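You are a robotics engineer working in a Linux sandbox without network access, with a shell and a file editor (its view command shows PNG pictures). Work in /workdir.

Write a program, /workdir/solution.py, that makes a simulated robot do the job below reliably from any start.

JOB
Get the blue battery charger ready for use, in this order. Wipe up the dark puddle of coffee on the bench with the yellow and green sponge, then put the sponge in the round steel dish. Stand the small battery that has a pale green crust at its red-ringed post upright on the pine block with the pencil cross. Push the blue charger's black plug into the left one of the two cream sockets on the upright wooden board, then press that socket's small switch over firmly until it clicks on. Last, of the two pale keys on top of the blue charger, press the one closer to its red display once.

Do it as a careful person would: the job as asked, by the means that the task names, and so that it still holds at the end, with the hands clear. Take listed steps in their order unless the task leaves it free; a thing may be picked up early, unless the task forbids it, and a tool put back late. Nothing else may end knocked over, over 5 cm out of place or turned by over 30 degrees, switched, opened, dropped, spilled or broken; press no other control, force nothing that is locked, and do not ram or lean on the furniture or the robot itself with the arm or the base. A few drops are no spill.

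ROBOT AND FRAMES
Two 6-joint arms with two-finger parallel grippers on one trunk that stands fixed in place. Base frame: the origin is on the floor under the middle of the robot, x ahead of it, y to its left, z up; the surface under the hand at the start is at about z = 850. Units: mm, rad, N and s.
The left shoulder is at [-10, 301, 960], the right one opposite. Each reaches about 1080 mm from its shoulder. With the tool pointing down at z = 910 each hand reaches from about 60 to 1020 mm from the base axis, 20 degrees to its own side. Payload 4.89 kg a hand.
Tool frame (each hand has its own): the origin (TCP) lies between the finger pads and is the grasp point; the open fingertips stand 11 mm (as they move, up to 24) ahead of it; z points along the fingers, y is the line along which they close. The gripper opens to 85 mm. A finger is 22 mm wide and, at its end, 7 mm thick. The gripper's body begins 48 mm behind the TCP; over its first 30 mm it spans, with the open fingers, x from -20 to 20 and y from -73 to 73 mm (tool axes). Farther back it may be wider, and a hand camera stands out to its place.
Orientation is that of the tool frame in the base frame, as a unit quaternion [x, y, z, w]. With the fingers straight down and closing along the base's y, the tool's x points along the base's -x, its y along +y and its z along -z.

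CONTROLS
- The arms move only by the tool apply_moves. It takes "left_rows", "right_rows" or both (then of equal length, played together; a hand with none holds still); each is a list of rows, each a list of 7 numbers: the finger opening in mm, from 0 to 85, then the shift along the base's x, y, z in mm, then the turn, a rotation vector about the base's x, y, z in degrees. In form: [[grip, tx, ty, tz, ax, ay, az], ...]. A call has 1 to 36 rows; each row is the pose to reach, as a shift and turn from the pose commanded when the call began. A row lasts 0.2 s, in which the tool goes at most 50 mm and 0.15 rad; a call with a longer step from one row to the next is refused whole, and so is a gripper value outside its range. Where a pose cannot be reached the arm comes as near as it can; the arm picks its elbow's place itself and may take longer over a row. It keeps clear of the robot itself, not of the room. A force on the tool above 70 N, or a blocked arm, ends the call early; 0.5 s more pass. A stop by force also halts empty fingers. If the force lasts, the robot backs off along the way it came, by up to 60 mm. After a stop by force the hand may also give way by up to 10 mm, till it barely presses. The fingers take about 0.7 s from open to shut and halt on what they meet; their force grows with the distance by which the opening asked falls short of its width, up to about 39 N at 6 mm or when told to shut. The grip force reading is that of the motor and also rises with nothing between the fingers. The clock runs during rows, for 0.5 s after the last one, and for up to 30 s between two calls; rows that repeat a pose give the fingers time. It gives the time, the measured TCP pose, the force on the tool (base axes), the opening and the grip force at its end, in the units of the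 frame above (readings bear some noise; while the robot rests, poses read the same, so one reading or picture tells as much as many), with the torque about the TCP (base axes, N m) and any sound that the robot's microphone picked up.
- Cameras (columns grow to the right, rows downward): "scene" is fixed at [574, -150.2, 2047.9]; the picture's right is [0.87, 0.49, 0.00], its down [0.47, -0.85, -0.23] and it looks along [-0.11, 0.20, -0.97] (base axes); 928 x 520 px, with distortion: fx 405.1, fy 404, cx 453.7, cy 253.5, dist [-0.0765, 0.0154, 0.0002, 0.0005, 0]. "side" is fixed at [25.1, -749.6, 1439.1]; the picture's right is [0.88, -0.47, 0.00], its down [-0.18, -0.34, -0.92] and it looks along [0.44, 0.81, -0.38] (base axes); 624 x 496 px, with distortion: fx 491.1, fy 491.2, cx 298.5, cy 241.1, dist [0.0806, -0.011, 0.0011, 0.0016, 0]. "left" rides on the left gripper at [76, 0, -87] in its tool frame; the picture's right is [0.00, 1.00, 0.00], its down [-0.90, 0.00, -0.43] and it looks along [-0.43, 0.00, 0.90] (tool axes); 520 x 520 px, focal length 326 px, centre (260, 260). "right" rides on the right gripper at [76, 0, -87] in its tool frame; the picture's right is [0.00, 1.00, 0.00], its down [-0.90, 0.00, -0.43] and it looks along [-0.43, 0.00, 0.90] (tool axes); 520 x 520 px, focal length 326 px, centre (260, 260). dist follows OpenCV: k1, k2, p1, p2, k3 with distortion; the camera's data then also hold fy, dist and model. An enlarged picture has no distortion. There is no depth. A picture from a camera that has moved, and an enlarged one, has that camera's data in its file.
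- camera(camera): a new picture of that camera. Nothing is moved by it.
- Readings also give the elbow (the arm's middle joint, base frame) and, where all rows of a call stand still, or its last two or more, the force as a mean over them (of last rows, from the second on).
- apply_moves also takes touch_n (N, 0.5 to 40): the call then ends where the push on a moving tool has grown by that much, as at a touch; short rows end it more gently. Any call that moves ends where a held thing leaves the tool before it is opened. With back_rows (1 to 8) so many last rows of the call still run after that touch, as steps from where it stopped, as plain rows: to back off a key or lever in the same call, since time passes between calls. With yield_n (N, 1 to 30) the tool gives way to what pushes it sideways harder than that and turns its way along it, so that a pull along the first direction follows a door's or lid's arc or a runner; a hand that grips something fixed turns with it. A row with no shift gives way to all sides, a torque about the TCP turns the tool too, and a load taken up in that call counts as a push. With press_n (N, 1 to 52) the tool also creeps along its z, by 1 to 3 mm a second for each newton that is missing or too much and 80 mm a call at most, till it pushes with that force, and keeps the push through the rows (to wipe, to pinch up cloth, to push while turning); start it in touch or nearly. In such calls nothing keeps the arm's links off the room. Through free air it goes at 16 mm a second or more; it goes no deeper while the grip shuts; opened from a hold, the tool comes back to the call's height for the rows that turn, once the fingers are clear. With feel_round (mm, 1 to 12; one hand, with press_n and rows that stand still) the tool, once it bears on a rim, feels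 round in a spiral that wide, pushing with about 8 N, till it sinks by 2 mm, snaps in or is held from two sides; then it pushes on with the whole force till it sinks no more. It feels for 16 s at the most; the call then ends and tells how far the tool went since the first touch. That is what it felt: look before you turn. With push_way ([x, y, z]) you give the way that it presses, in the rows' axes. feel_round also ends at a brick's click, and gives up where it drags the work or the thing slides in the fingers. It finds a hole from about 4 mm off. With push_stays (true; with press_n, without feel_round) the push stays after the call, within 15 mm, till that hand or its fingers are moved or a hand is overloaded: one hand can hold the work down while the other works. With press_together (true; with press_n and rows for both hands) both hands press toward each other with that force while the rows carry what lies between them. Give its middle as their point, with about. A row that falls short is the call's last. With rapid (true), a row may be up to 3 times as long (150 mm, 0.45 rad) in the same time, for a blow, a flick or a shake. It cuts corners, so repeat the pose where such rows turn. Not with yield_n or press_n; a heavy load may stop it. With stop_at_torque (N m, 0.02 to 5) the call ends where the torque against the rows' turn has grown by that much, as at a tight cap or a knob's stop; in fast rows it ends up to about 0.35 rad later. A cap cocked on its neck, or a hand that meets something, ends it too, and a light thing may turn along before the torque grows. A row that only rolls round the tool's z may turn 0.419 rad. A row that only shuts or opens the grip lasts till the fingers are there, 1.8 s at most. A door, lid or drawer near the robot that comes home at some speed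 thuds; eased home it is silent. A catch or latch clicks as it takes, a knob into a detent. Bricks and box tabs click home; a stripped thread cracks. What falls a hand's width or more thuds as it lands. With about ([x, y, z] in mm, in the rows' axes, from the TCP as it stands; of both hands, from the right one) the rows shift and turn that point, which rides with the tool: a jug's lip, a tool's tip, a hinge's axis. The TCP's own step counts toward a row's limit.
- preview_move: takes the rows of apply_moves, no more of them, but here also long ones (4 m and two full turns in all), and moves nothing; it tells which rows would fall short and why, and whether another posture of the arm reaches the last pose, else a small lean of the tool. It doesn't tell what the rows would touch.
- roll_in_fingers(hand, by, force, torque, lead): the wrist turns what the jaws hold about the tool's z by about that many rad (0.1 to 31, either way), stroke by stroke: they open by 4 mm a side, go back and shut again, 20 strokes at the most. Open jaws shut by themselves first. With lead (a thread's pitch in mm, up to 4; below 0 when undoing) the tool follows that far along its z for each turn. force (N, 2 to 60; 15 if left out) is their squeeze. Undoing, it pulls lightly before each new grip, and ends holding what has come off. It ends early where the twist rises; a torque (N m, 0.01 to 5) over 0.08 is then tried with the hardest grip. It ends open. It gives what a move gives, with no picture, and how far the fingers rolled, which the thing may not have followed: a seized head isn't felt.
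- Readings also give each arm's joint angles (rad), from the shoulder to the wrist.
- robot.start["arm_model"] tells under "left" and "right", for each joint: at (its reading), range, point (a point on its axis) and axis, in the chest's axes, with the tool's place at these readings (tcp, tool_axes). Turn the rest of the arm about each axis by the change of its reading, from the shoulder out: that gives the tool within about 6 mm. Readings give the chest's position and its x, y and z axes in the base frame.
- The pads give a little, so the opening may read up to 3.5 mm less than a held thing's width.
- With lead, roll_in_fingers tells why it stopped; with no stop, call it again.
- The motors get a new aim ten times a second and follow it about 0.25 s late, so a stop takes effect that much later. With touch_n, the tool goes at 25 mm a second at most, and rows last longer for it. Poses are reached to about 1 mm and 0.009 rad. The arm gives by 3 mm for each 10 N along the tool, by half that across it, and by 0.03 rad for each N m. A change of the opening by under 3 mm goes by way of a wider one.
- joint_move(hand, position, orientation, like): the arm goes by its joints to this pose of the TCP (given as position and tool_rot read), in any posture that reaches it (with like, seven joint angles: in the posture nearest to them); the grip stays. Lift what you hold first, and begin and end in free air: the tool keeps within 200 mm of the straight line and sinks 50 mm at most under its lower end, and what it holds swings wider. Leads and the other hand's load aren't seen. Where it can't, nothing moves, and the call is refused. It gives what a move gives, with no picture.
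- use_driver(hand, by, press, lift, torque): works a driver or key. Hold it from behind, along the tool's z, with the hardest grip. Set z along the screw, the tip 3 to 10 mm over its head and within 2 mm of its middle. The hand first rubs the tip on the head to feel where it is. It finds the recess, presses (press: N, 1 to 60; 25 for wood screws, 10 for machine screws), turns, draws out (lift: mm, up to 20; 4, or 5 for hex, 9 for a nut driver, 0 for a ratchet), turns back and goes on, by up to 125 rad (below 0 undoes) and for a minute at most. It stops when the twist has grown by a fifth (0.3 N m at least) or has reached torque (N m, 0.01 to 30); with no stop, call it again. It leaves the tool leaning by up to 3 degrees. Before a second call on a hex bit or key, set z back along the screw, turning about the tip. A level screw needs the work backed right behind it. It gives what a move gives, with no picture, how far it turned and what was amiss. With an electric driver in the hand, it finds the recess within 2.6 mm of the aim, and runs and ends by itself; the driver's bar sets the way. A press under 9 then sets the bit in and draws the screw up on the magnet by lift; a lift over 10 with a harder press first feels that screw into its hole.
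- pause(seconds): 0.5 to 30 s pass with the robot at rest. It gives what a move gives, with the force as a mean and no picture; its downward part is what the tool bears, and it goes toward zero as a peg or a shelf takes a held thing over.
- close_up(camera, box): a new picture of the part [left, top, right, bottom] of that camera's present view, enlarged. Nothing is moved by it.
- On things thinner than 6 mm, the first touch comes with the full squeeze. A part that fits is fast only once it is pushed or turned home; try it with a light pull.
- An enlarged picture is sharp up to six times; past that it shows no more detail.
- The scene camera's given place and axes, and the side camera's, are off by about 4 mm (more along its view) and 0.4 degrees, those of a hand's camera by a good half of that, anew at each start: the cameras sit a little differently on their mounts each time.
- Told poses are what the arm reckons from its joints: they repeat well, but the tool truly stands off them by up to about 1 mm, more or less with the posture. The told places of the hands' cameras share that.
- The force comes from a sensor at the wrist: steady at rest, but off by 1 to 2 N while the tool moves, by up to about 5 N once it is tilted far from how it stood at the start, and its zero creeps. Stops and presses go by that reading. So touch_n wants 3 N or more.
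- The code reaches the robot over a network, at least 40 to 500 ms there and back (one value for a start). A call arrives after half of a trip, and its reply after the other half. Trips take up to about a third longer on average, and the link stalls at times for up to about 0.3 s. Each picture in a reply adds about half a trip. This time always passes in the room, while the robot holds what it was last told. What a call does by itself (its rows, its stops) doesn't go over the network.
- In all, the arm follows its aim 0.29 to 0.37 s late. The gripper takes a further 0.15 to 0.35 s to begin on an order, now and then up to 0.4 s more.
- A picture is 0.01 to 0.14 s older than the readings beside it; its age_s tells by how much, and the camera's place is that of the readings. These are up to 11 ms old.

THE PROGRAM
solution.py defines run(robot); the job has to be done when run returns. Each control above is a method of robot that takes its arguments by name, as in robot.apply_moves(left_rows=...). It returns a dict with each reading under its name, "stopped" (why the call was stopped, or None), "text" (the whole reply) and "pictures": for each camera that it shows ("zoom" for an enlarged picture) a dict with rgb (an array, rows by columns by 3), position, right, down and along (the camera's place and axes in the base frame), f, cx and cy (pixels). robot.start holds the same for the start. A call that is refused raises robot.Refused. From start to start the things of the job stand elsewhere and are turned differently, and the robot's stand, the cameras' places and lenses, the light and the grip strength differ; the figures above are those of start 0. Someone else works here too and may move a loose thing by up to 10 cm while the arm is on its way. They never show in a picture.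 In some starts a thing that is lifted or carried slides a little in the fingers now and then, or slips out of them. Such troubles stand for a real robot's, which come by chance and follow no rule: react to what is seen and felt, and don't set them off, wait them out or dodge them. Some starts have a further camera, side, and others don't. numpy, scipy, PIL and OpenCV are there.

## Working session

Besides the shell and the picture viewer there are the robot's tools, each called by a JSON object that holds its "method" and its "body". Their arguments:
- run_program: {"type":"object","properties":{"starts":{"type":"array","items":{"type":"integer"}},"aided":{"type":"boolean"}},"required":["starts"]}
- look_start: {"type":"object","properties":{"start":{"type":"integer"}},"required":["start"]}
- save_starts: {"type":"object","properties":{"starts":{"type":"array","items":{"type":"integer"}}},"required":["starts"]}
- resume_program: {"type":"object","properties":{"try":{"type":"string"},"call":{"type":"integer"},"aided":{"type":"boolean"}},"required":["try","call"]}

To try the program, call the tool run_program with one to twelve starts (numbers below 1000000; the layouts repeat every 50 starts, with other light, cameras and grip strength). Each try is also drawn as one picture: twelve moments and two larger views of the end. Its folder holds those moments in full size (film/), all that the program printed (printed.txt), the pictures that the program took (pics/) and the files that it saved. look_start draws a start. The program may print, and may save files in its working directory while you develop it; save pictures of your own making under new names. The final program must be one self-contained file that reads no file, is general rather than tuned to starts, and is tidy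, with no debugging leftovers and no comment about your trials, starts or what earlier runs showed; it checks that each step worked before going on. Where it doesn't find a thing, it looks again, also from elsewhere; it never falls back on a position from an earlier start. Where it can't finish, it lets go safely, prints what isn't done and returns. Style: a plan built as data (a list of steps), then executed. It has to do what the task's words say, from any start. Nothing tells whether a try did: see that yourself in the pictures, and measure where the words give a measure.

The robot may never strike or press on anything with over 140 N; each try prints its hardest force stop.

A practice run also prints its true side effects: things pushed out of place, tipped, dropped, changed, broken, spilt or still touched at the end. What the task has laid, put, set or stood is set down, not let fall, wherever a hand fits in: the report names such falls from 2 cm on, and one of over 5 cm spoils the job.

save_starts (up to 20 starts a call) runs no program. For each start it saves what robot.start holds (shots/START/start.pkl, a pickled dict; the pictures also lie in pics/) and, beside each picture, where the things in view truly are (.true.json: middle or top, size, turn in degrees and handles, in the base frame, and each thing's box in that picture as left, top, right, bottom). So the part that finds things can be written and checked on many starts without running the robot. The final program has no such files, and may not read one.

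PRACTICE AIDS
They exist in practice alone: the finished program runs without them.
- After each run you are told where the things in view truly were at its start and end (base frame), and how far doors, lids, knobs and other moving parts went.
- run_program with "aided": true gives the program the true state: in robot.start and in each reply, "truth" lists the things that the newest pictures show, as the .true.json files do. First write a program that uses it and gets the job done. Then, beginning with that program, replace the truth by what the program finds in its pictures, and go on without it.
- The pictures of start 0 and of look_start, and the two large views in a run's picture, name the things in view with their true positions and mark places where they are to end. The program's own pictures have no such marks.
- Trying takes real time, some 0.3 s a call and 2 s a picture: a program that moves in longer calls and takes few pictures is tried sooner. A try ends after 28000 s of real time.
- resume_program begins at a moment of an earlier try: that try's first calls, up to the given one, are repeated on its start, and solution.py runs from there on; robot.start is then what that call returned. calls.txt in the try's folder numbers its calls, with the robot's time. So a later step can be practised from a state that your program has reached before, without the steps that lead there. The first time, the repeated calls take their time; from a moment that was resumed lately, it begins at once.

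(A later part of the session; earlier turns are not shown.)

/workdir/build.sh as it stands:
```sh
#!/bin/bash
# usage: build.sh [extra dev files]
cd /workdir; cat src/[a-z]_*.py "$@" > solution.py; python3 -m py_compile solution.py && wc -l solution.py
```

{"method": "run_program", "body": {"starts": [320,335,321]}}

```text
start 320: the program ran to its end; ended at 429 s after 171 calls; force stops 0; side effects: none; picture: runs/029_start320/film.png
truly, at the start (base frame, mm): sponge middle [393.0, 155.0, 866.0]; steel parts dish middle [330.0, 564.0, 871.0], turned -37.0 degrees; gate battery middle [502.0, -271.0, 897.0], turned -10.0 degrees; marked pine block middle [455.0, -32.0, 867.0], turned 90.0 degrees; blue charger plug middle [566.0, 5.0, 873.0], turned -134.0 degrees; inner bench outlet middle [648.0, -250.0, 1003.0], turned -90.0 degrees; inner bench outlet switch middle [625.0, -245.0, 1033.0], turned to 0.0 degrees (shut 0.0, open 48.0); rate key middle [781.0, 274.0, 940.0], slid to -0.0 (shut 0.0, open 2.0); outer bench outlet switch middle [625.0, -345.0, 1033.0], turned to 0.0 degrees (shut 0.0, open 48.0); cartridge fuse middle [384.0, -170.0, 857.0], turned -80.0 degrees; cartridge fuse middle [384.0, -245.0, 857.0], turned -105.0 degrees
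truly, at the end (base frame, mm): sponge middle [334.0, 564.0, 880.0]; steel parts dish middle [330.0, 564.0, 871.0], turned -37.0 degrees; gate battery middle [455.0, -31.0, 932.0], turned -90.0 degrees; marked pine block middle [455.0, -32.0, 867.0], turned 90.0 degrees; blue charger plug middle [626.0, -250.0, 979.0], turned -90.0 degrees; inner bench outlet middle [648.0, -250.0, 1003.0], turned -90.0 degrees; inner bench outlet switch middle [625.0, -255.0, 1033.0], turned to 48.0 degrees (shut 0.0, open 48.0); rate key middle [781.0, 274.0, 940.0], slid to -0.0 (shut 0.0, open 2.0); spray bottle trigger middle [275.0, -673.0, 1075.0], turned to -0.0 degrees (shut 0.0, open 20.0); outer bench outlet switch middle [625.0, -345.0, 1033.0], turned to 0.0 degrees (shut 0.0, open 48.0); alarm battery middle [510.0, -500.0, 897.0], turned -98.0 degrees; wire brush middle [400.0, -500.0, 870.0], turned -85.0 degrees; degreaser spray middle [275.0, -710.0, 985.0], turned -90.0 degrees; cartridge fuse middle [384.0, -245.0, 857.0], turned -105.0 degrees
truly, parts that move: inner bench outlet switch turns from 0 (shut) to 48 (open) degrees: 0 at the start, 0 to 48 on the way, 48 at the end; rate key slides from 0 (shut) to 2 (open) mm: -0 at the start, -0 to -0 on the way, -0 at the end; outer bench outlet switch turns from 0 (shut) to 48 (open) degrees: 0 at the start, 0 to 0 on the way, 0 at the end; start key slides from 0 (shut) to 2 (open) mm: -0 at the start, -0 to -0 on the way, -0 at the end; blue charger black clamp lever turns from 0 (shut) to 28 (open) degrees: -0 at the start, -0 to -0 on the way, -0 at the end; blue charger red clamp lever turns from 0 (shut) to 28 (open) degrees: -0 at the start, -0 to -0 on the way, -0 at the end; drill chuck turns from 0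 (shut) to 360 (open) degrees: 0 at the start, 0 to 0 on the way, 0 at the end; drill trigger slides from 0 (shut) to 7 (open) mm: -0 at the start, -0 to -0 on the way, -0 at the end
Trying to stand the battery on the block: the fingers met something on their way round the battery.
The job is done.

start 335: the program ran to its end; ended at 355 s after 152 calls; force stops 0; side effects: none; picture: runs/029_start335/film.png
truly, at the start (base frame, mm): sponge middle [371.0, 232.0, 866.0]; steel parts dish middle [335.0, 429.0, 871.0], turned 148.0 degrees; gate battery middle [471.0, -217.0, 897.0], turned 86.0 degrees; marked pine block middle [379.0, 68.0, 867.0], turned -80.0 degrees; blue charger plug middle [521.0, 46.0, 871.0], turned 93.0 degrees; inner bench outlet middle [648.0, -200.0, 1003.0], turned -90.0 degrees; inner bench outlet switch middle [625.0, -195.0, 1033.0], turned to 0.0 degrees (shut 0.0, open 48.0); rate key middle [781.0, 324.0, 940.0], slid to -0.0 (shut 0.0, open 2.0); outer bench outlet switch middle [625.0, -295.0, 1033.0], turned to 0.0 degrees (shut 0.0, open 48.0)
truly, at the end (base frame, mm): sponge middle [338.0, 431.0, 880.0]; steel parts dish middle [335.0, 429.0, 871.0], turned 148.0 degrees; gate battery middle [379.0, 65.0, 932.0], turned 100.0 degrees; marked pine block middle [379.0, 68.0, 867.0], turned -80.0 degrees; blue charger plug middle [626.0, -200.0, 979.0], turned -90.0 degrees; inner bench outlet middle [648.0, -200.0, 1003.0], turned -90.0 degrees; inner bench outlet switch middle [625.0, -205.0, 1033.0], turned to 48.0 degrees (shut 0.0, open 48.0); rate key middle [781.0, 324.0, 940.0], slid to -0.0 (shut 0.0, open 2.0); spray bottle trigger middle [275.0, -623.0, 1075.0], turned to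 -0.0 degrees (shut 0.0, open 20.0); outer bench outlet switch middle [625.0, -295.0, 1033.0], turned to 0.0 degrees (shut 0.0, open 48.0); wire brush middle [400.0, -450.0, 870.0], turned -85.0 degrees; alarm battery middle [510.0, -450.0, 897.0], turned -98.0 degrees; degreaser spray middle [275.0, -660.0, 985.0], turned -90.0 degrees
truly, parts that move: inner bench outlet switch turns from 0 (shut) to 48 (open) degrees: 0 at the start, 0 to 48 on the way, 48 at the end; rate key slides from 0 (shut) to 2 (open) mm: -0 at the start, -0 to -0 on the way, -0 at the end; outer bench outlet switch turns from 0 (shut) to 48 (open) degrees: 0 at the start, 0 to 0 on the way, 0 at the end; spray bottle trigger turns from 0 (shut) to 20 (open) degrees: -0 at the start, -0 to -0 on the way, -0 at the end; start key slides from 0 (shut) to 2 (open) mm: -0 at the start, -0 to -0 on the way, -0 at the end; blue charger black clamp lever turns from 0 (shut) to 28 (open) degrees: -0 at the start, -0 to -0 on the way, -0 at the end; blue charger red clamp lever turns from 0 (shut) to 28 (open) degrees: -0 at the start, -0 to -0 on the way, -0 at the end; drill trigger slides from 0 (shut) to 7 (open) mm: -0 at the start, -0 to -0 on the way, -0 at the end
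The job is done.

start 321: the program ran to its end; ended at 369 s after 161 calls; force stops 0; side effects: none; picture: runs/029_start321/film.png
truly, at the start (base frame, mm): sponge middle [324.0, 118.0, 866.0]; steel parts dish middle [353.0, 423.0, 871.0], turned -17.0 degrees; gate battery middle [497.0, -296.0, 897.0], turned -145.0 degrees; marked pine block middle [353.0, -31.0, 867.0], turned 13.0 degrees; blue charger plug middle [496.0, -39.0, 871.0], turned 179.0 degrees; inner bench outlet middle [648.0, -300.0, 1003.0], turned -90.0 degrees; inner bench outlet switch middle [625.0, -295.0, 1033.0], turned to 0.0 degrees (shut 0.0, open 48.0); rate key middle [781.0, 224.0, 940.0], slid to -0.0 (shut 0.0, open 2.0); blue charger mains cord middle [628.0, 95.0, 897.0]; cartridge fuse middle [384.0, -220.0, 857.0], turned -80.0 degrees; outer bench outlet switch middle [625.0, -395.0, 1033.0], turned to 0.0 degrees (shut 0.0, open 48.0); start key middle [764.0, 203.0, 940.0], slid to -0.0 (shut 0.0, open 2.0)
truly, at the end (base frame, mm): sponge middle [357.0, 426.0, 880.0]; steel parts dish middle [353.0, 423.0, 871.0], turned -17.0 degrees; gate battery middle [352.0, -31.0, 932.0], turned -168.0 degrees; marked pine block middle [353.0, -31.0, 867.0], turned 13.0 degrees; blue charger plug middle [625.0, -300.0, 979.0], turned -91.0 degrees; inner bench outlet middle [648.0, -300.0, 1003.0], turned -90.0 degrees; inner bench outlet switch middle [625.0, -305.0, 1033.0], turned to 48.0 degrees (shut 0.0, open 48.0); rate key middle [781.0, 224.0, 940.0], slid to -0.0 (shut 0.0, open 2.0); outer bench outlet switch middle [625.0, -395.0, 1033.0], turned to 0.0 degrees (shut 0.0, open 48.0); alarm battery middle [510.0, -550.0, 897.0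], turned -98.0 degrees; wire brush middle [400.0, -550.0, 870.0], turned -85.0 degrees; cartridge fuse middle [384.0, -295.0, 857.0], turned -105.0 degrees
truly, parts that move: inner bench outlet switch turns from 0 (shut) to 48 (open) degrees: 0 at the start, 0 to 48 on the way, 48 at the end; rate key slides from 0 (shut) to 2 (open) mm: -0 at the start, -0 to -0 on the way, -0 at the end; outer bench outlet switch turns from 0 (shut) to 48 (open) degrees: 0 at the start, 0 to 0 on the way, 0 at the end; start key slides from 0 (shut) to 2 (open) mm: -0 at the start, -0 to -0 on the way, -0 at the end; blue charger black clamp lever turns from 0 (shut) to 28 (open) degrees: -0 at the start, -0 to -0 on the way, -0 at the end; blue charger red clamp lever turns from 0 (shut) to 28 (open) degrees: -0 at the start, -0 to -0 on the way, -0 at the end; drill chuck turns from 0 (shut) to 360 (open) degrees: 0 at the start, 0 to 0 on the way, 0 at the end; drill trigger slides from 0 (shut) to 7 (open) mm: -0 at the start, -0 to -0 on the way, -0 at the end
Trying to push the plug into the left socket: the plug had to be drawn clear first.
The job is done.
```

```bash
cd /workdir && ./build.sh && python tidy.py && cp solution.py solution_022.py && md5sum solution.py
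```

```text
2364 solution.py
unused def run
undefined set()
longest [125, 125, 126, 126, 126, 127, 128, 128] 0
[]
70d0efd0dca1d321bbfd3e70a72f38d1  solution.py
```

{"method": "run_program", "body": {"starts": [39,40,41,42,43,44,45,46,47,48,49]}}

```text
start 39: the program ran to its end; ended at 333 s after 137 calls; force stops 0; side effects: wood chip tipped; picture: runs/030_start39/film.png
truly, at the start (base frame, mm): sponge middle [449.0, -9.0, 866.0]; steel parts dish middle [475.0, 371.0, 871.0], turned 104.0 degrees; gate battery middle [481.0, -232.0, 897.0], turned -80.0 degrees; marked pine block middle [319.0, 3.0, 867.0], turned 93.0 degrees; blue charger plug middle [547.0, 48.0, 871.0], turned 177.0 degrees; inner bench outlet middle [648.0, -250.0, 1003.0], turned -90.0 degrees; inner bench outlet switch middle [625.0, -245.0, 1033.0], turned to 0.0 degrees (shut 0.0, open 48.0); rate key middle [781.0, 274.0, 940.0], slid to -0.0 (shut 0.0, open 2.0); outer bench outlet switch middle [625.0, -345.0, 1033.0], turned to 0.0 degrees (shut 0.0, open 48.0); cartridge fuse middle [384.0, -170.0, 857.0], turned -80.0 degrees; cartridge fuse middle [384.0, -245.0, 857.0], turned -105.0 degrees; wood chip middle [543.0, -45.0, 852.0], turned -120.0 degrees
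truly, at the end (base frame, mm): sponge middle [481.0, 371.0, 880.0]; steel parts dish middle [475.0, 371.0, 871.0], turned 104.0 degrees; gate battery middle [320.0, 5.0, 932.0], turned -88.0 degrees; marked pine block middle [319.0, 3.0, 867.0], turned 93.0 degrees; blue charger plug middle [626.0, -250.0, 979.0], turned -91.0 degrees; inner bench outlet middle [648.0, -250.0, 1003.0], turned -90.0 degrees; inner bench outlet switch middle [625.0, -255.0, 1033.0], turned to 48.0 degrees (shut 0.0, open 48.0); rate key middle [781.0, 274.0, 940.0], slid to -0.0 (shut 0.0, open 2.0); outer bench outlet switch middle [625.0, -345.0, 1033.0], turned to 0.0 degrees (shut 0.0, open 48.0); wire brush middle [400.0, -500.0, 870.0], turned -85.0 degrees; alarm battery middle [510.0, -500.0, 897.0], turned -98.0 degrees; degreaser spray middle [275.0, -710.0, 985.0], turned -90.0 degrees; cartridge fuse middle [384.0, -245.0, 857.0], turned -105.0 degrees
truly, parts that move: inner bench outlet switch turns from 0 (shut) to 48 (open) degrees: 0 at the start, 0 to 48 on the way, 48 at the end; rate key slides from 0 (shut) to 2 (open) mm: -0 at the start, -0 to -0 on the way, -0 at the end; outer bench outlet switch turns from 0 (shut) to 48 (open) degrees: 0 at the start, 0 to 0 on the way, 0 at the end; start key slides from 0 (shut) to 2 (open) mm: -0 at the start, -0 to -0 on the way, -0 at the end; blue charger black clamp lever turns from 0 (shut) to 28 (open) degrees: -0 at the start, -0 to -0 on the way, -0 at the end; blue charger red clamp lever turns from 0 (shut) to 28 (open) degrees: -0 at the start, -0 to -0 on the way, -0 at the end; multimeter dial turns from 0 (shut) to 180 (open) degrees: 0 at the start, 0 to 0 on the way, 0 at the end; drill trigger slides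 from 0 (shut) to 7 (open) mm: -0 at the start, -0 to -0 on the way, -0 at the end
The job is done.

start 40: the program ran to its end; ended at 403 s after 158 calls; force stops 0; side effects: none; picture: runs/030_start40/film.png
truly, at the start (base frame, mm): sponge middle [356.0, 295.0, 866.0]; steel parts dish middle [423.0, 534.0, 871.0], turned -108.0 degrees; gate battery middle [550.0, -251.0, 897.0], turned 34.0 degrees; marked pine block middle [421.0, -3.0, 867.0], turned -7.0 degrees; blue charger plug middle [526.0, -96.0, 871.0], turned 76.0 degrees; inner bench outlet middle [698.0, -250.0, 1003.0], turned -90.0 degrees; inner bench outlet switch middle [675.0, -245.0, 1033.0], turned to 0.0 degrees (shut 0.0, open 48.0)
truly, at the end (base frame, mm): sponge middle [427.0, 531.0, 880.0]; steel parts dish middle [423.0, 534.0, 871.0], turned -108.0 degrees; gate battery middle [420.0, -2.0, 932.0], turned -7.0 degrees; marked pine block middle [421.0, -3.0, 867.0], turned -7.0 degrees; blue charger plug middle [676.0, -250.0, 979.0], turned -90.0 degrees; inner bench outlet middle [698.0, -250.0, 1003.0], turned -90.0 degrees; inner bench outlet switch middle [675.0, -255.0, 1033.0], turned to 48.0 degrees (shut 0.0, open 48.0); rate key middle [831.0, 274.0, 940.0], slid to -0.0 (shut 0.0, open 2.0); spray bottle trigger middle [325.0, -673.0, 1075.0], turned to -0.0 degrees (shut 0.0, open 20.0); outer bench outlet switch middle [675.0, -345.0, 1033.0], turned to 0.0 degrees (shut 0.0, open 48.0); wire brush middle [450.0, -500.0, 870.0], turned -85.0 degrees; alarm battery middle [560.0, -500.0, 897.0], turned -98.0 degrees; degreaser spray middle [325.0, -710.0, 985.0], turned -90.0 degrees; cartridge fuse middle [434.0, -245.0, 857.0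], turned -105.0 degrees
truly, parts that move: inner bench outlet switch turns from 0 (shut) to 48 (open) degrees: 0 at the start, 0 to 48 on the way, 48 at the end; rate key slides from 0 (shut) to 2 (open) mm: -0 at the start, -0 to -0 on the way, -0 at the end; outer bench outlet switch turns from 0 (shut) to 48 (open) degrees: 0 at the start, 0 to 0 on the way, 0 at the end; start key slides from 0 (shut) to 2 (open) mm: -0 at the start, -0 to -0 on the way, -0 at the end; blue charger black clamp lever turns from 0 (shut) to 28 (open) degrees: -0 at the start, -0 to -0 on the way, -0 at the end; blue charger red clamp lever turns from 0 (shut) to 28 (open) degrees: -0 at the start, -0 to -0 on the way, -0 at the end; drill chuck turns from 0 (shut) to 360 (open) degrees: 0 at the start, 0 to 0 on the way, 0 at the end; multimeter dial turns from 0 (shut) to 180 (open) degrees: 0 at the start, 0 to 0 on the way, 0 at the end
The job is done.

start 41: the program ran to its end; ended at 361 s after 156 calls; force stops 0; side effects: none; picture: runs/030_start41/film.png
truly, at the start (base frame, mm): sponge middle [353.0, 183.0, 866.0]; steel parts dish middle [357.0, 515.0, 871.0], turned -30.0 degrees; gate battery middle [505.0, -231.0, 897.0], turned 170.0 degrees; marked pine block middle [378.0, -51.0, 867.0], turned -158.0 degrees; blue charger plug middle [556.0, 25.0, 871.0], turned 6.0 degrees; inner bench outlet middle [648.0, -250.0, 1003.0], turned -90.0 degrees; inner bench outlet switch middle [625.0, -245.0, 1033.0], turned to 0.0 degrees (shut 0.0, open 48.0); rate key middle [781.0, 274.0, 940.0], slid to -0.0 (shut 0.0, open 2.0); outer bench outlet switch middle [625.0, -345.0, 1033.0], turned to 0.0 degrees (shut 0.0, open 48.0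); cartridge fuse middle [384.0, -170.0, 857.0], turned -80.0 degrees; cartridge fuse middle [384.0, -245.0, 857.0], turned -105.0 degrees
truly, at the end (base frame, mm): sponge middle [360.0, 512.0, 880.0]; steel parts dish middle [357.0, 515.0, 871.0], turned -30.0 degrees; gate battery middle [377.0, -52.0, 932.0], turned -158.0 degrees; marked pine block middle [378.0, -51.0, 867.0], turned -158.0 degrees; blue charger plug middle [626.0, -250.0, 979.0], turned -90.0 degrees; inner bench outlet middle [648.0, -250.0, 1003.0], turned -90.0 degrees; inner bench outlet switch middle [625.0, -255.0, 1033.0], turned to 48.0 degrees (shut 0.0, open 48.0); rate key middle [781.0, 274.0, 940.0], slid to -0.0 (shut 0.0, open 2.0); outer bench outlet switch middle [625.0, -345.0, 1033.0], turned to 0.0 degrees (shut 0.0, open 48.0); wire brush middle [400.0, -500.0, 870.0], turned -85.0 degrees; alarm battery middle [510.0, -500.0, 897.0], turned -98.0 degrees; degreaser spray middle [275.0, -710.0, 985.0], turned -90.0 degrees; cartridge fuse middle [384.0, -245.0, 857.0], turned -105.0 degrees
truly, parts that move: inner bench outlet switch turns from 0 (shut) to 48 (open) degrees: 0 at the start, 0 to 48 on the way, 48 at the end; rate key slides from 0 (shut) to 2 (open) mm: -0 at the start, -0 to -0 on the way, -0 at the end; outer bench outlet switch turns from 0 (shut) to 48 (open) degrees: 0 at the start, 0 to 0 on the way, 0 at the end; start key slides from 0 (shut) to 2 (open) mm: -0 at the start, -0 to -0 on the way, -0 at the end; blue charger black clamp lever turns from 0 (shut) to 28 (open) degrees: -0 at the start, -0 to -0 on the way, -0 at the end; blue charger red clamp lever turns from 0 (shut) to 28 (open) degrees: -0 at the start, -0 to -0 on the way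, -0 at the end; drill trigger slides from 0 (shut) to 7 (open) mm: -0 at the start, -0 to -0 on the way, -0 at the end; drill chuck turns from 0 (shut) to 360 (open) degrees: 0 at the start, 0 to 0 on the way, 0 at the end
The job is done.

start 42: the program ran to its end; ended at 361 s after 162 calls; force stops 0; side effects: none; picture: runs/030_start42/film.png
truly, at the start (base frame, mm): sponge middle [277.0, 132.0, 866.0]; steel parts dish middle [354.0, 464.0, 871.0], turned -117.0 degrees; gate battery middle [495.0, -290.0, 897.0], turned -87.0 degrees; marked pine block middle [343.0, -35.0, 867.0], turned 157.0 degrees; blue charger plug middle [497.0, -63.0, 873.0], turned -13.0 degrees; inner bench outlet middle [648.0, -250.0, 1003.0], turned -90.0 degrees; inner bench outlet switch middle [625.0, -245.0, 1033.0], turned to 0.0 degrees (shut 0.0, open 48.0); rate key middle [781.0, 274.0, 940.0], slid to -0.0 (shut 0.0, open 2.0); outer bench outlet switch middle [625.0, -345.0, 1033.0], turned to 0.0 degrees (shut 0.0, open 48.0); cartridge fuse middle [384.0, -170.0, 857.0], turned -80.0 degrees; cartridge fuse middle [384.0, -245.0, 857.0], turned -105.0 degrees
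truly, at the end (base frame, mm): sponge middle [355.0, 464.0, 880.0]; steel parts dish middle [354.0, 464.0, 871.0], turned -117.0 degrees; gate battery middle [343.0, -34.0, 932.0], turned -23.0 degrees; marked pine block middle [343.0, -35.0, 867.0], turned 157.0 degrees; blue charger plug middle [626.0, -250.0, 979.0], turned -90.0 degrees; inner bench outlet middle [648.0, -250.0, 1003.0], turned -90.0 degrees; inner bench outlet switch middle [625.0, -255.0, 1033.0], turned to 48.0 degrees (shut 0.0, open 48.0); rate key middle [781.0, 274.0, 940.0], slid to -0.0 (shut 0.0, open 2.0); spray bottle trigger middle [275.0, -673.0, 1075.0], turned to -0.0 degrees (shut 0.0, open 20.0); outer bench outlet switch middle [625.0, -345.0, 1033.0], turned to 0.0 degrees (shut 0.0, open 48.0); wire brush middle [400.0, -500.0, 870.0], turned -85.0 degrees; alarm battery middle [510.0, -500.0, 897.0], turned -98.0 degrees; degreaser spray middle [275.0, -710.0, 985.0], turned -90.0 degrees; cartridge fuse middle [384.0, -245.0, 857.0], turned -105.0 degrees
truly, parts that move: inner bench outlet switch turns from 0 (shut) to 48 (open) degrees: 0 at the start, 0 to 48 on the way, 48 at the end; rate key slides from 0 (shut) to 2 (open) mm: -0 at the start, -0 to -0 on the way, -0 at the end; outer bench outlet switch turns from 0 (shut) to 48 (open) degrees: 0 at the start, 0 to 0 on the way, 0 at the end; start key slides from 0 (shut) to 2 (open) mm: -0 at the start, -0 to -0 on the way, -0 at the end; blue charger black clamp lever turns from 0 (shut) to 28 (open) degrees: -0 at the start, -0 to -0 on the way, -0 at the end; blue charger red clamp lever turns from 0 (shut) to 28 (open) degrees: -0 at the start, -0 to -0 on the way, -0 at the end; drill trigger slides from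 0 (shut) to 7 (open) mm: -0 at the start, -0 to -0 on the way, -0 at the end; drill chuck turns from 0 (shut) to 360 (open) degrees: 0 at the start, 0 to 0 on the way, 0 at the end
The job is done.

start 43: the program ran to its end; ended at 364 s after 154 calls; force stops 0; side effects: none; picture: runs/030_start43/film.png
truly, at the start (base frame, mm): sponge middle [320.0, 199.0, 866.0]; steel parts dish middle [317.0, 547.0, 871.0], turned -123.0 degrees; gate battery middle [496.0, -164.0, 897.0], turned -83.0 degrees; marked pine block middle [303.0, 17.0, 867.0], turned 36.0 degrees; blue charger plug middle [585.0, 86.0, 868.0], turned -60.0 degrees; inner bench outlet middle [648.0, -200.0, 1003.0], turned -90.0 degrees; inner bench outlet switch middle [625.0, -195.0, 1033.0], turned to 0.0 degrees (shut 0.0, open 48.0); rate key middle [781.0, 324.0, 940.0], slid to -0.0 (shut 0.0, open 2.0); outer bench outlet switch middle [625.0, -295.0, 1033.0], turned to 0.0 degrees (shut 0.0, open 48.0); cartridge fuse middle [384.0, -120.0, 857.0], turned -80.0 degrees; cartridge fuse middle [384.0, -195.0, 857.0], turned -105.0 degrees; wood chip middle [543.0, 5.0, 852.0], turned -120.0 degrees
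truly, at the end (base frame, mm): sponge middle [319.0, 544.0, 880.0]; steel parts dish middle [317.0, 547.0, 871.0], turned -123.0 degrees; gate battery middle [302.0, 16.0, 932.0], turned -144.0 degrees; marked pine block middle [303.0, 17.0, 867.0], turned 36.0 degrees; blue charger plug middle [626.0, -200.0, 979.0], turned -90.0 degrees; inner bench outlet middle [648.0, -200.0, 1003.0], turned -90.0 degrees; inner bench outlet switch middle [625.0, -205.0, 1033.0], turned to 48.0 degrees (shut 0.0, open 48.0); rate key middle [781.0, 324.0, 940.0], slid to -0.0 (shut 0.0, open 2.0); spray bottle trigger middle [275.0, -623.0, 1075.0], turned to -0.0 degrees (shut 0.0, open 20.0); outer bench outlet switch middle [625.0, -295.0, 1033.0], turned to 0.0 degrees (shut 0.0, open 48.0); wire brush middle [400.0, -450.0, 870.0], turned -85.0 degrees; alarm battery middle [510.0, -450.0, 897.0], turned -98.0 degrees; degreaser spray middle [275.0, -660.0, 985.0], turned -90.0 degrees
truly, parts that move: inner bench outlet switch turns from 0 (shut) to 48 (open) degrees: 0 at the start, 0 to 48 on the way, 48 at the end; rate key slides from 0 (shut) to 2 (open) mm: -0 at the start, -0 to -0 on the way, -0 at the end; outer bench outlet switch turns from 0 (shut) to 48 (open) degrees: 0 at the start, 0 to 0 on the way, 0 at the end; start key slides from 0 (shut) to 2 (open) mm: -0 at the start, -0 to -0 on the way, -0 at the end; blue charger black clamp lever turns from 0 (shut) to 28 (open) degrees: -0 at the start, -0 to -0 on the way, -0 at the end; blue charger red clamp lever turns from 0 (shut) to 28 (open) degrees: -0 at the start, -0 to -0 on the way, -0 at the end; drill chuck turns from 0 (shut) to 360 (open) degrees: 0 at the start, 0 to 0 on the way, 0 at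 the end; drill trigger slides from 0 (shut) to 7 (open) mm: -0 at the start, -0 to -0 on the way, -0 at the end
The job is done.

start 44: the program ran to its end; ended at 305 s after 138 calls; force stops 0; side effects: none; picture: runs/030_start44/film.png
truly, at the start (base frame, mm): sponge middle [498.0, -23.0, 866.0]; steel parts dish middle [406.0, 510.0, 871.0], turned -32.0 degrees; gate battery middle [556.0, -302.0, 897.0], turned -72.0 degrees; marked pine block middle [360.0, -70.0, 867.0], turned -90.0 degrees; blue charger plug middle [631.0, 62.0, 871.0], turned 84.0 degrees; inner bench outlet middle [698.0, -250.0, 1003.0], turned -90.0 degrees; inner bench outlet switch middle [675.0, -245.0, 1033.0], turned to 0.0 degrees (shut 0.0, open 48.0); rate key middle [831.0, 274.0, 940.0], slid to -0.0 (shut 0.0, open 2.0); outer bench outlet switch middle [675.0, -345.0, 1033.0], turned to 0.0 degrees (shut 0.0, open 48.0); cartridge fuse middle [434.0, -245.0, 857.0], turned -105.0 degrees; cartridge fuse middle [434.0, -170.0, 857.0], turned -80.0 degrees
truly, at the end (base frame, mm): sponge middle [406.0, 512.0, 880.0]; steel parts dish middle [406.0, 510.0, 871.0], turned -32.0 degrees; gate battery middle [358.0, -71.0, 932.0], turned -90.0 degrees; marked pine block middle [360.0, -70.0, 867.0], turned -90.0 degrees; blue charger plug middle [676.0, -250.0, 979.0], turned -90.0 degrees; inner bench outlet middle [698.0, -250.0, 1003.0], turned -90.0 degrees; inner bench outlet switch middle [675.0, -255.0, 1033.0], turned to 48.0 degrees (shut 0.0, open 48.0); rate key middle [831.0, 274.0, 940.0], slid to -0.0 (shut 0.0, open 2.0); spray bottle trigger middle [325.0, -673.0, 1075.0], turned to -0.0 degrees (shut 0.0, open 20.0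); outer bench outlet switch middle [675.0, -345.0, 1033.0], turned to 0.0 degrees (shut 0.0, open 48.0); wire brush middle [450.0, -500.0, 870.0], turned -85.0 degrees; degreaser spray middle [325.0, -710.0, 985.0], turned -90.0 degrees; alarm battery middle [560.0, -500.0, 897.0], turned -98.0 degrees; cartridge fuse middle [434.0, -245.0, 857.0], turned -105.0 degrees
truly, parts that move: inner bench outlet switch turns from 0 (shut) to 48 (open) degrees: 0 at the start, 0 to 48 on the way, 48 at the end; rate key slides from 0 (shut) to 2 (open) mm: -0 at the start, -0 to -0 on the way, -0 at the end; outer bench outlet switch turns from 0 (shut) to 48 (open) degrees: 0 at the start, 0 to 0 on the way, 0 at the end; start key slides from 0 (shut) to 2 (open) mm: -0 at the start, -0 to -0 on the way, -0 at the end; blue charger black clamp lever turns from 0 (shut) to 28 (open) degrees: -0 at the start, -0 to -0 on the way, -0 at the end; spray bottle trigger turns from 0 (shut) to 20 (open) degrees: -0 at the start, -0 to -0 on the way, -0 at the end; blue charger red clamp lever turns from 0 (shut) to 28 (open) degrees: -0 at the start, -0 to -0 on the way, -0 at the end; drill trigger slides from 0 (shut) to 7 (open) mm: -0 at the start, -0 to -0 on the way, -0 at the end
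The job is done.

start 45: the program ran to its end; ended at 290 s after 137 calls; force stops 0; side effects: none; picture: runs/030_start45/film.png
truly, at the start (base frame, mm): sponge middle [333.0, 136.0, 866.0]; steel parts dish middle [298.0, 346.0, 871.0], turned 146.0 degrees; gate battery middle [497.0, -241.0, 897.0], turned -121.0 degrees; marked pine block middle [322.0, -76.0, 867.0], turned 178.0 degrees; blue charger plug middle [486.0, -100.0, 870.0], turned 135.0 degrees; inner bench outlet middle [648.0, -300.0, 1003.0], turned -90.0 degrees; inner bench outlet switch middle [625.0, -295.0, 1033.0], turned to 0.0 degrees (shut 0.0, open 48.0); rate key middle [781.0, 224.0, 940.0], slid to -0.0 (shut 0.0, open 2.0)
truly, at the end (base frame, mm): sponge middle [301.0, 343.0, 880.0]; steel parts dish middle [298.0, 346.0, 871.0], turned 146.0 degrees; gate battery middle [323.0, -76.0, 932.0], turned 178.0 degrees; marked pine block middle [322.0, -76.0, 867.0], turned 178.0 degrees; blue charger plug middle [626.0, -300.0, 979.0], turned -90.0 degrees; inner bench outlet middle [648.0, -300.0, 1003.0], turned -90.0 degrees; inner bench outlet switch middle [625.0, -305.0, 1033.0], turned to 48.0 degrees (shut 0.0, open 48.0); rate key middle [781.0, 224.0, 940.0], slid to -0.0 (shut 0.0, open 2.0); spray bottle trigger middle [275.0, -723.0, 1075.0], turned to -0.0 degrees (shut 0.0, open 20.0); outer bench outlet switch middle [625.0, -395.0, 1033.0], turned to 0.0 degrees (shut 0.0, open 48.0); alarm battery middle [510.0, -550.0, 897.0], turned -98.0 degrees; wire brush middle [400.0, -550.0, 870.0], turned -85.0 degrees; cartridge fuse middle [384.0, -295.0, 857.0], turned -105.0 degrees
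truly, parts that move: inner bench outlet switch turns from 0 (shut) to 48 (open) degrees: 0 at the start, 0 to 48 on the way, 48 at the end; rate key slides from 0 (shut) to 2 (open) mm: -0 at the start, -0 to -0 on the way, -0 at the end; outer bench outlet switch turns from 0 (shut) to 48 (open) degrees: 0 at the start, 0 to 0 on the way, 0 at the end; start key slides from 0 (shut) to 2 (open) mm: -0 at the start, -0 to -0 on the way, -0 at the end; blue charger black clamp lever turns from 0 (shut) to 28 (open) degrees: -0 at the start, -0 to -0 on the way, -0 at the end; blue charger red clamp lever turns from 0 (shut) to 28 (open) degrees: -0 at the start, -0 to -0 on the way, -0 at the end; drill trigger slides from 0 (shut) to 7 (open) mm: -0 at the start, -0 to -0 on the way, -0 at the end; spray bottle trigger turns from 0 (shut) to 20 (open) degrees: -0 at the start, -0 to -0 on the way, -0 at the end
The job is done.

start 46: the program ran to its end; ended at 359 s after 156 calls; force stops 0; side effects: none; picture: runs/030_start46/film.png
truly, at the start (base frame, mm): sponge middle [317.0, 251.0, 866.0]; steel parts dish middle [369.0, 476.0, 871.0], turned -32.0 degrees; gate battery middle [494.0, -165.0, 897.0], turned 84.0 degrees; marked pine block middle [368.0, 0.0, 867.0], turned -9.0 degrees; blue charger plug middle [570.0, 29.0, 870.0], turned -99.0 degrees; inner bench outlet middle [648.0, -200.0, 1003.0], turned -90.0 degrees; inner bench outlet switch middle [625.0, -195.0, 1033.0], turned to 0.0 degrees (shut 0.0, open 48.0); rate key middle [781.0, 324.0, 940.0], slid to -0.0 (shut 0.0, open 2.0); outer bench outlet switch middle [625.0, -295.0, 1033.0], turned to 0.0 degrees (shut 0.0, open 48.0)
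truly, at the end (base frame, mm): sponge middle [373.0, 475.0, 880.0]; steel parts dish middle [369.0, 476.0, 871.0], turned -32.0 degrees; gate battery middle [374.0, 2.0, 932.0], turned 171.0 degrees; marked pine block middle [368.0, 0.0, 867.0], turned -9.0 degrees; blue charger plug middle [626.0, -200.0, 979.0], turned -90.0 degrees; inner bench outlet middle [648.0, -200.0, 1003.0], turned -90.0 degrees; inner bench outlet switch middle [625.0, -205.0, 1033.0], turned to 48.0 degrees (shut 0.0, open 48.0); rate key middle [781.0, 324.0, 940.0], slid to -0.0 (shut 0.0, open 2.0); spray bottle trigger middle [275.0, -623.0, 1075.0], turned to -0.0 degrees (shut 0.0, open 20.0); outer bench outlet switch middle [625.0, -295.0, 1033.0], turned to 0.0 degrees (shut 0.0, open 48.0); wire brush middle [400.0, -450.0, 870.0], turned -85.0 degrees; alarm battery middle [510.0, -450.0, 897.0], turned -98.0 degrees; degreaser spray middle [275.0, -660.0, 985.0], turned -90.0 degrees
truly, parts that move: inner bench outlet switch turns from 0 (shut) to 48 (open) degrees: 0 at the start, 0 to 48 on the way, 48 at the end; rate key slides from 0 (shut) to 2 (open) mm: -0 at the start, -0 to -0 on the way, -0 at the end; outer bench outlet switch turns from 0 (shut) to 48 (open) degrees: 0 at the start, 0 to 0 on the way, 0 at the end; spray bottle trigger turns from 0 (shut) to 20 (open) degrees: -0 at the start, -0 to -0 on the way, -0 at the end; start key slides from 0 (shut) to 2 (open) mm: -0 at the start, -0 to -0 on the way, -0 at the end; blue charger black clamp lever turns from 0 (shut) to 28 (open) degrees: -0 at the start, -0 to -0 on the way, -0 at the end; blue charger red clamp lever turns from 0 (shut) to 28 (open) degrees: -0 at the start, -0 to -0 on the way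, -0 at the end; drill trigger slides from 0 (shut) to 7 (open) mm: -0 at the start, -0 to -0 on the way, -0 at the end
The job is done.

start 47: the program ran to its end; ended at 315 s after 150 calls; force stops 0; side effects: none; picture: runs/030_start47/film.png
truly, at the start (base frame, mm): sponge middle [362.0, 160.0, 866.0]; steel parts dish middle [379.0, 474.0, 871.0], turned -109.0 degrees; gate battery middle [495.0, -340.0, 897.0], turned -87.0 degrees; marked pine block middle [352.0, -53.0, 867.0], turned 109.0 degrees; blue charger plug middle [510.0, -32.0, 871.0], turned -137.0 degrees; inner bench outlet middle [648.0, -300.0, 1003.0], turned -90.0 degrees; inner bench outlet switch middle [625.0, -295.0, 1033.0], turned to 0.0 degrees (shut 0.0, open 48.0); rate key middle [781.0, 224.0, 940.0], slid to -0.0 (shut 0.0, open 2.0)
truly, at the end (base frame, mm): sponge middle [382.0, 472.0, 880.0]; steel parts dish middle [379.0, 474.0, 871.0], turned -109.0 degrees; gate battery middle [352.0, -52.0, 932.0], turned -70.0 degrees; marked pine block middle [352.0, -53.0, 867.0], turned 109.0 degrees; blue charger plug middle [626.0, -300.0, 979.0], turned -90.0 degrees; inner bench outlet middle [648.0, -300.0, 1003.0], turned -90.0 degrees; inner bench outlet switch middle [625.0, -305.0, 1033.0], turned to 48.0 degrees (shut 0.0, open 48.0); rate key middle [781.0, 224.0, 940.0], slid to -0.0 (shut 0.0, open 2.0); outer bench outlet switch middle [625.0, -395.0, 1033.0], turned to 0.0 degrees (shut 0.0, open 48.0); alarm battery middle [510.0, -550.0, 897.0], turned -98.0 degrees; wire brush middle [400.0, -550.0, 870.0], turned -85.0 degrees; cartridge fuse middle [384.0, -295.0, 857.0], turned -105.0 degrees
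truly, parts that move: inner bench outlet switch turns from 0 (shut) to 48 (open) degrees: 0 at the start, 0 to 48 on the way, 48 at the end; rate key slides from 0 (shut) to 2 (open) mm: -0 at the start, -0 to -0 on the way, -0 at the end; outer bench outlet switch turns from 0 (shut) to 48 (open) degrees: 0 at the start, 0 to 0 on the way, 0 at the end; start key slides from 0 (shut) to 2 (open) mm: -0 at the start, -0 to -0 on the way, -0 at the end; blue charger black clamp lever turns from 0 (shut) to 28 (open) degrees: -0 at the start, -0 to -0 on the way, -0 at the end; blue charger red clamp lever turns from 0 (shut) to 28 (open) degrees: -0 at the start, -0 to -0 on the way, -0 at the end; drill chuck turns from 0 (shut) to 360 (open) degrees: 0 at the start, 0 to 0 on the way, 0 at the end; drill trigger slides from 0 (shut) to 7 (open) mm: -0 at the start, -0 to -0 on the way, -0 at the end
The job is done.

start 48: the program ran to its end; ended at 402 s after 178 calls; force stops 0; side effects: none; picture: runs/030_start48/film.png
truly, at the start (base frame, mm): sponge middle [330.0, 355.0, 866.0]; steel parts dish middle [510.0, 412.0, 871.0], turned -87.0 degrees; gate battery middle [545.0, -290.0, 897.0], turned -87.0 degrees; marked pine block middle [423.0, -15.0, 867.0], turned 159.0 degrees; blue charger plug middle [611.0, -17.0, 869.0], turned -78.0 degrees; inner bench outlet middle [698.0, -250.0, 1003.0], turned -90.0 degrees; inner bench outlet switch middle [675.0, -245.0, 1033.0], turned to 0.0 degrees (shut 0.0, open 48.0); rate key middle [831.0, 274.0, 940.0], slid to -0.0 (shut 0.0, open 2.0); outer bench outlet switch middle [675.0, -345.0, 1033.0], turned to 0.0 degrees (shut 0.0, open 48.0); cartridge fuse middle [434.0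, -170.0, 857.0], turned -80.0 degrees; cartridge fuse middle [434.0, -245.0, 857.0], turned -105.0 degrees; wood chip middle [593.0, -45.0, 852.0], turned -120.0 degrees
truly, at the end (base frame, mm): sponge middle [512.0, 412.0, 880.0]; steel parts dish middle [510.0, 412.0, 871.0], turned -87.0 degrees; gate battery middle [422.0, -15.0, 932.0], turned -21.0 degrees; marked pine block middle [423.0, -15.0, 867.0], turned 159.0 degrees; blue charger plug middle [676.0, -250.0, 979.0], turned -90.0 degrees; inner bench outlet middle [698.0, -250.0, 1003.0], turned -90.0 degrees; inner bench outlet switch middle [675.0, -255.0, 1033.0], turned to 48.0 degrees (shut 0.0, open 48.0); rate key middle [831.0, 274.0, 940.0], slid to -0.0 (shut 0.0, open 2.0); spray bottle trigger middle [325.0, -673.0, 1075.0], turned to -0.0 degrees (shut 0.0, open 20.0); outer bench outlet switch middle [675.0, -345.0, 1033.0], turned to 0.0 degrees (shut 0.0, open 48.0); wire brush middle [450.0, -500.0, 870.0], turned -85.0 degrees; alarm battery middle [560.0, -500.0, 897.0], turned -98.0 degrees; degreaser spray middle [325.0, -710.0, 985.0], turned -90.0 degrees; cartridge fuse middle [434.0, -245.0, 857.0], turned -105.0 degrees
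truly, parts that move: inner bench outlet switch turns from 0 (shut) to 48 (open) degrees: 0 at the start, 0 to 48 on the way, 48 at the end; rate key slides from 0 (shut) to 2 (open) mm: -0 at the start, -0 to -0 on the way, -0 at the end; outer bench outlet switch turns from 0 (shut) to 48 (open) degrees: 0 at the start, 0 to 0 on the way, 0 at the end; start key slides from 0 (shut) to 2 (open) mm: -0 at the start, -0 to -0 on the way, -0 at the end; blue charger black clamp lever turns from 0 (shut) to 28 (open) degrees: -0 at the start, -0 to -0 on the way, -0 at the end; blue charger red clamp lever turns from 0 (shut) to 28 (open) degrees: -0 at the start, -0 to -0 on the way, -0 at the end; drill trigger slides from 0 (shut) to 7 (open) mm: -0 at the start, -0 to -0 on the way, -0 at the end; multimeter dial turns from 0 (shut) to 180 (open) degrees: 0 at the start, 0 to 0 on the way, 0 at the end
Trying to put the sponge in the dish: the dish is no longer where it was.
The job is done.

start 49: the program ran to its end; ended at 358 s after 156 calls; force stops 0; side effects: none; picture: runs/030_start49/film.png
truly, at the start (base frame, mm): sponge middle [305.0, 157.0, 866.0]; steel parts dish middle [350.0, 334.0, 871.0], turned -136.0 degrees; gate battery middle [509.0, -248.0, 897.0], turned -144.0 degrees; marked pine block middle [331.0, -4.0, 867.0], turned 27.0 degrees; blue charger plug middle [569.0, 13.0, 871.0], turned 85.0 degrees; inner bench outlet middle [648.0, -250.0, 1003.0], turned -90.0 degrees; inner bench outlet switch middle [625.0, -245.0, 1033.0], turned to 0.0 degrees (shut 0.0, open 48.0); rate key middle [781.0, 274.0, 940.0], slid to -0.0 (shut 0.0, open 2.0); outer bench outlet switch middle [625.0, -345.0, 1033.0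], turned to 0.0 degrees (shut 0.0, open 48.0); start key middle [764.0, 253.0, 940.0], slid to -0.0 (shut 0.0, open 2.0); cartridge fuse middle [384.0, -170.0, 857.0], turned -80.0 degrees; cartridge fuse middle [384.0, -245.0, 857.0], turned -105.0 degrees
truly, at the end (base frame, mm): sponge middle [354.0, 336.0, 880.0]; steel parts dish middle [350.0, 334.0, 871.0], turned -136.0 degrees; gate battery middle [331.0, -4.0, 932.0], turned -153.0 degrees; marked pine block middle [331.0, -4.0, 867.0], turned 27.0 degrees; blue charger plug middle [626.0, -250.0, 979.0], turned -90.0 degrees; inner bench outlet middle [648.0, -250.0, 1003.0], turned -90.0 degrees; inner bench outlet switch middle [625.0, -255.0, 1033.0], turned to 48.0 degrees (shut 0.0, open 48.0); rate key middle [781.0, 274.0, 940.0], slid to -0.0 (shut 0.0, open 2.0); outer bench outlet switch middle [625.0, -345.0, 1033.0], turned to 0.0 degrees (shut 0.0, open 48.0); wire brush middle [400.0, -500.0, 870.0], turned -85.0 degrees; alarm battery middle [510.0, -500.0, 897.0], turned -98.0 degrees; degreaser spray middle [275.0, -710.0, 985.0], turned -90.0 degrees; cartridge fuse middle [384.0, -245.0, 857.0], turned -105.0 degrees
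truly, parts that move: inner bench outlet switch turns from 0 (shut) to 48 (open) degrees: 0 at the start, 0 to 48 on the way, 48 at the end; rate key slides from 0 (shut) to 2 (open) mm: -0 at the start, -0 to -0 on the way, -0 at the end; outer bench outlet switch turns from 0 (shut) to 48 (open) degrees: 0 at the start, 0 to 0 on the way, 0 at the end; start key slides from 0 (shut) to 2 (open) mm: -0 at the start, -0 to -0 on the way, -0 at the end; blue charger black clamp lever turns from 0 (shut) to 28 (open) degrees: -0 at the start, -0 to -0 on the way, -0 at the end; blue charger red clamp lever turns from 0 (shut) to 28 (open) degrees: -0 at the start, -0 to -0 on the way, -0 at the end; multimeter dial turns from 0 (shut) to 180 (open) degrees: 0 at the start, 0 to 0 on the way, 0 at the end
The job is done.
```

```bash
cd /workdir; md5sum solution.py solution_022.py; ls runs | tail -15; ls runs/030_start39 runs/030_start39/film runs/030_start39/pics | head -100; cat runs/030_start39/printed.txt
```

```text
70d0efd0dca1d321bbfd3e70a72f38d1  solution.py
70d0efd0dca1d321bbfd3e70a72f38d1  solution_022.py
028_start236
029_start320
029_start321
029_start335
030_start39
030_start40
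030_start41
030_start42
030_start43
030_start44
030_start45
030_start46
030_start47
030_start48
030_start49
runs/030_start39:
calls.txt
film
film.png
pics
printed.txt
solution.py

runs/030_start39/film:
00_0s.png
01_23s.png
02_43s.png
03_70s.png
04_91s.png
05_115s.png
06_136s.png
07_161s.png
08_200s.png
09_240s.png
10_289s.png
11_333s.png

runs/030_start39/pics:
000_left.json
000_left.png
000_right.json
000_right.png
000_scene.json
000_scene.png
000_side.json
000_side.png
002_left.json
002_left.png
005_right.json
005_right.png
007_right.json
007_right.png
010_left.json
010_left.png
014_left.json
014_left.png
016_left.json
016_left.png
024_left.json
024_left.png
037_left.json
037_left.png
039_left.json
039_left.png
041_left.json
041_left.png
043_left.json
043_left.png
050_left.json
050_left.png
054_right.json
054_right.png
056_right.json
056_right.png
059_right.json
059_right.png
069_right.json
069_right.png
073_left.json
073_left.png
083_right.json
083_right.png
086_zoom.json
086_zoom.png
088_zoom.json
088_zoom.png
089_right.json
089_right.png
091_right.json
091_right.png
094_zoom.json
094_zoom.png
096_zoom.json
096_zoom.png
098_zoom.json
098_zoom.png
101_zoom.json
101_zoom.png
111_zoom.json
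111_zoom.png
113_zoom.json
113_zoom.png
115_zoom.json
115_zoom.png
116_zoom.json
116_zoom.png
118_zoom.json
118_zoom.png
119_zoom.json
119_zoom.png
152_zoom.json
152_zoom.png
161_zoom.json
161_zoom.png
163_left.json
The job is done.
```

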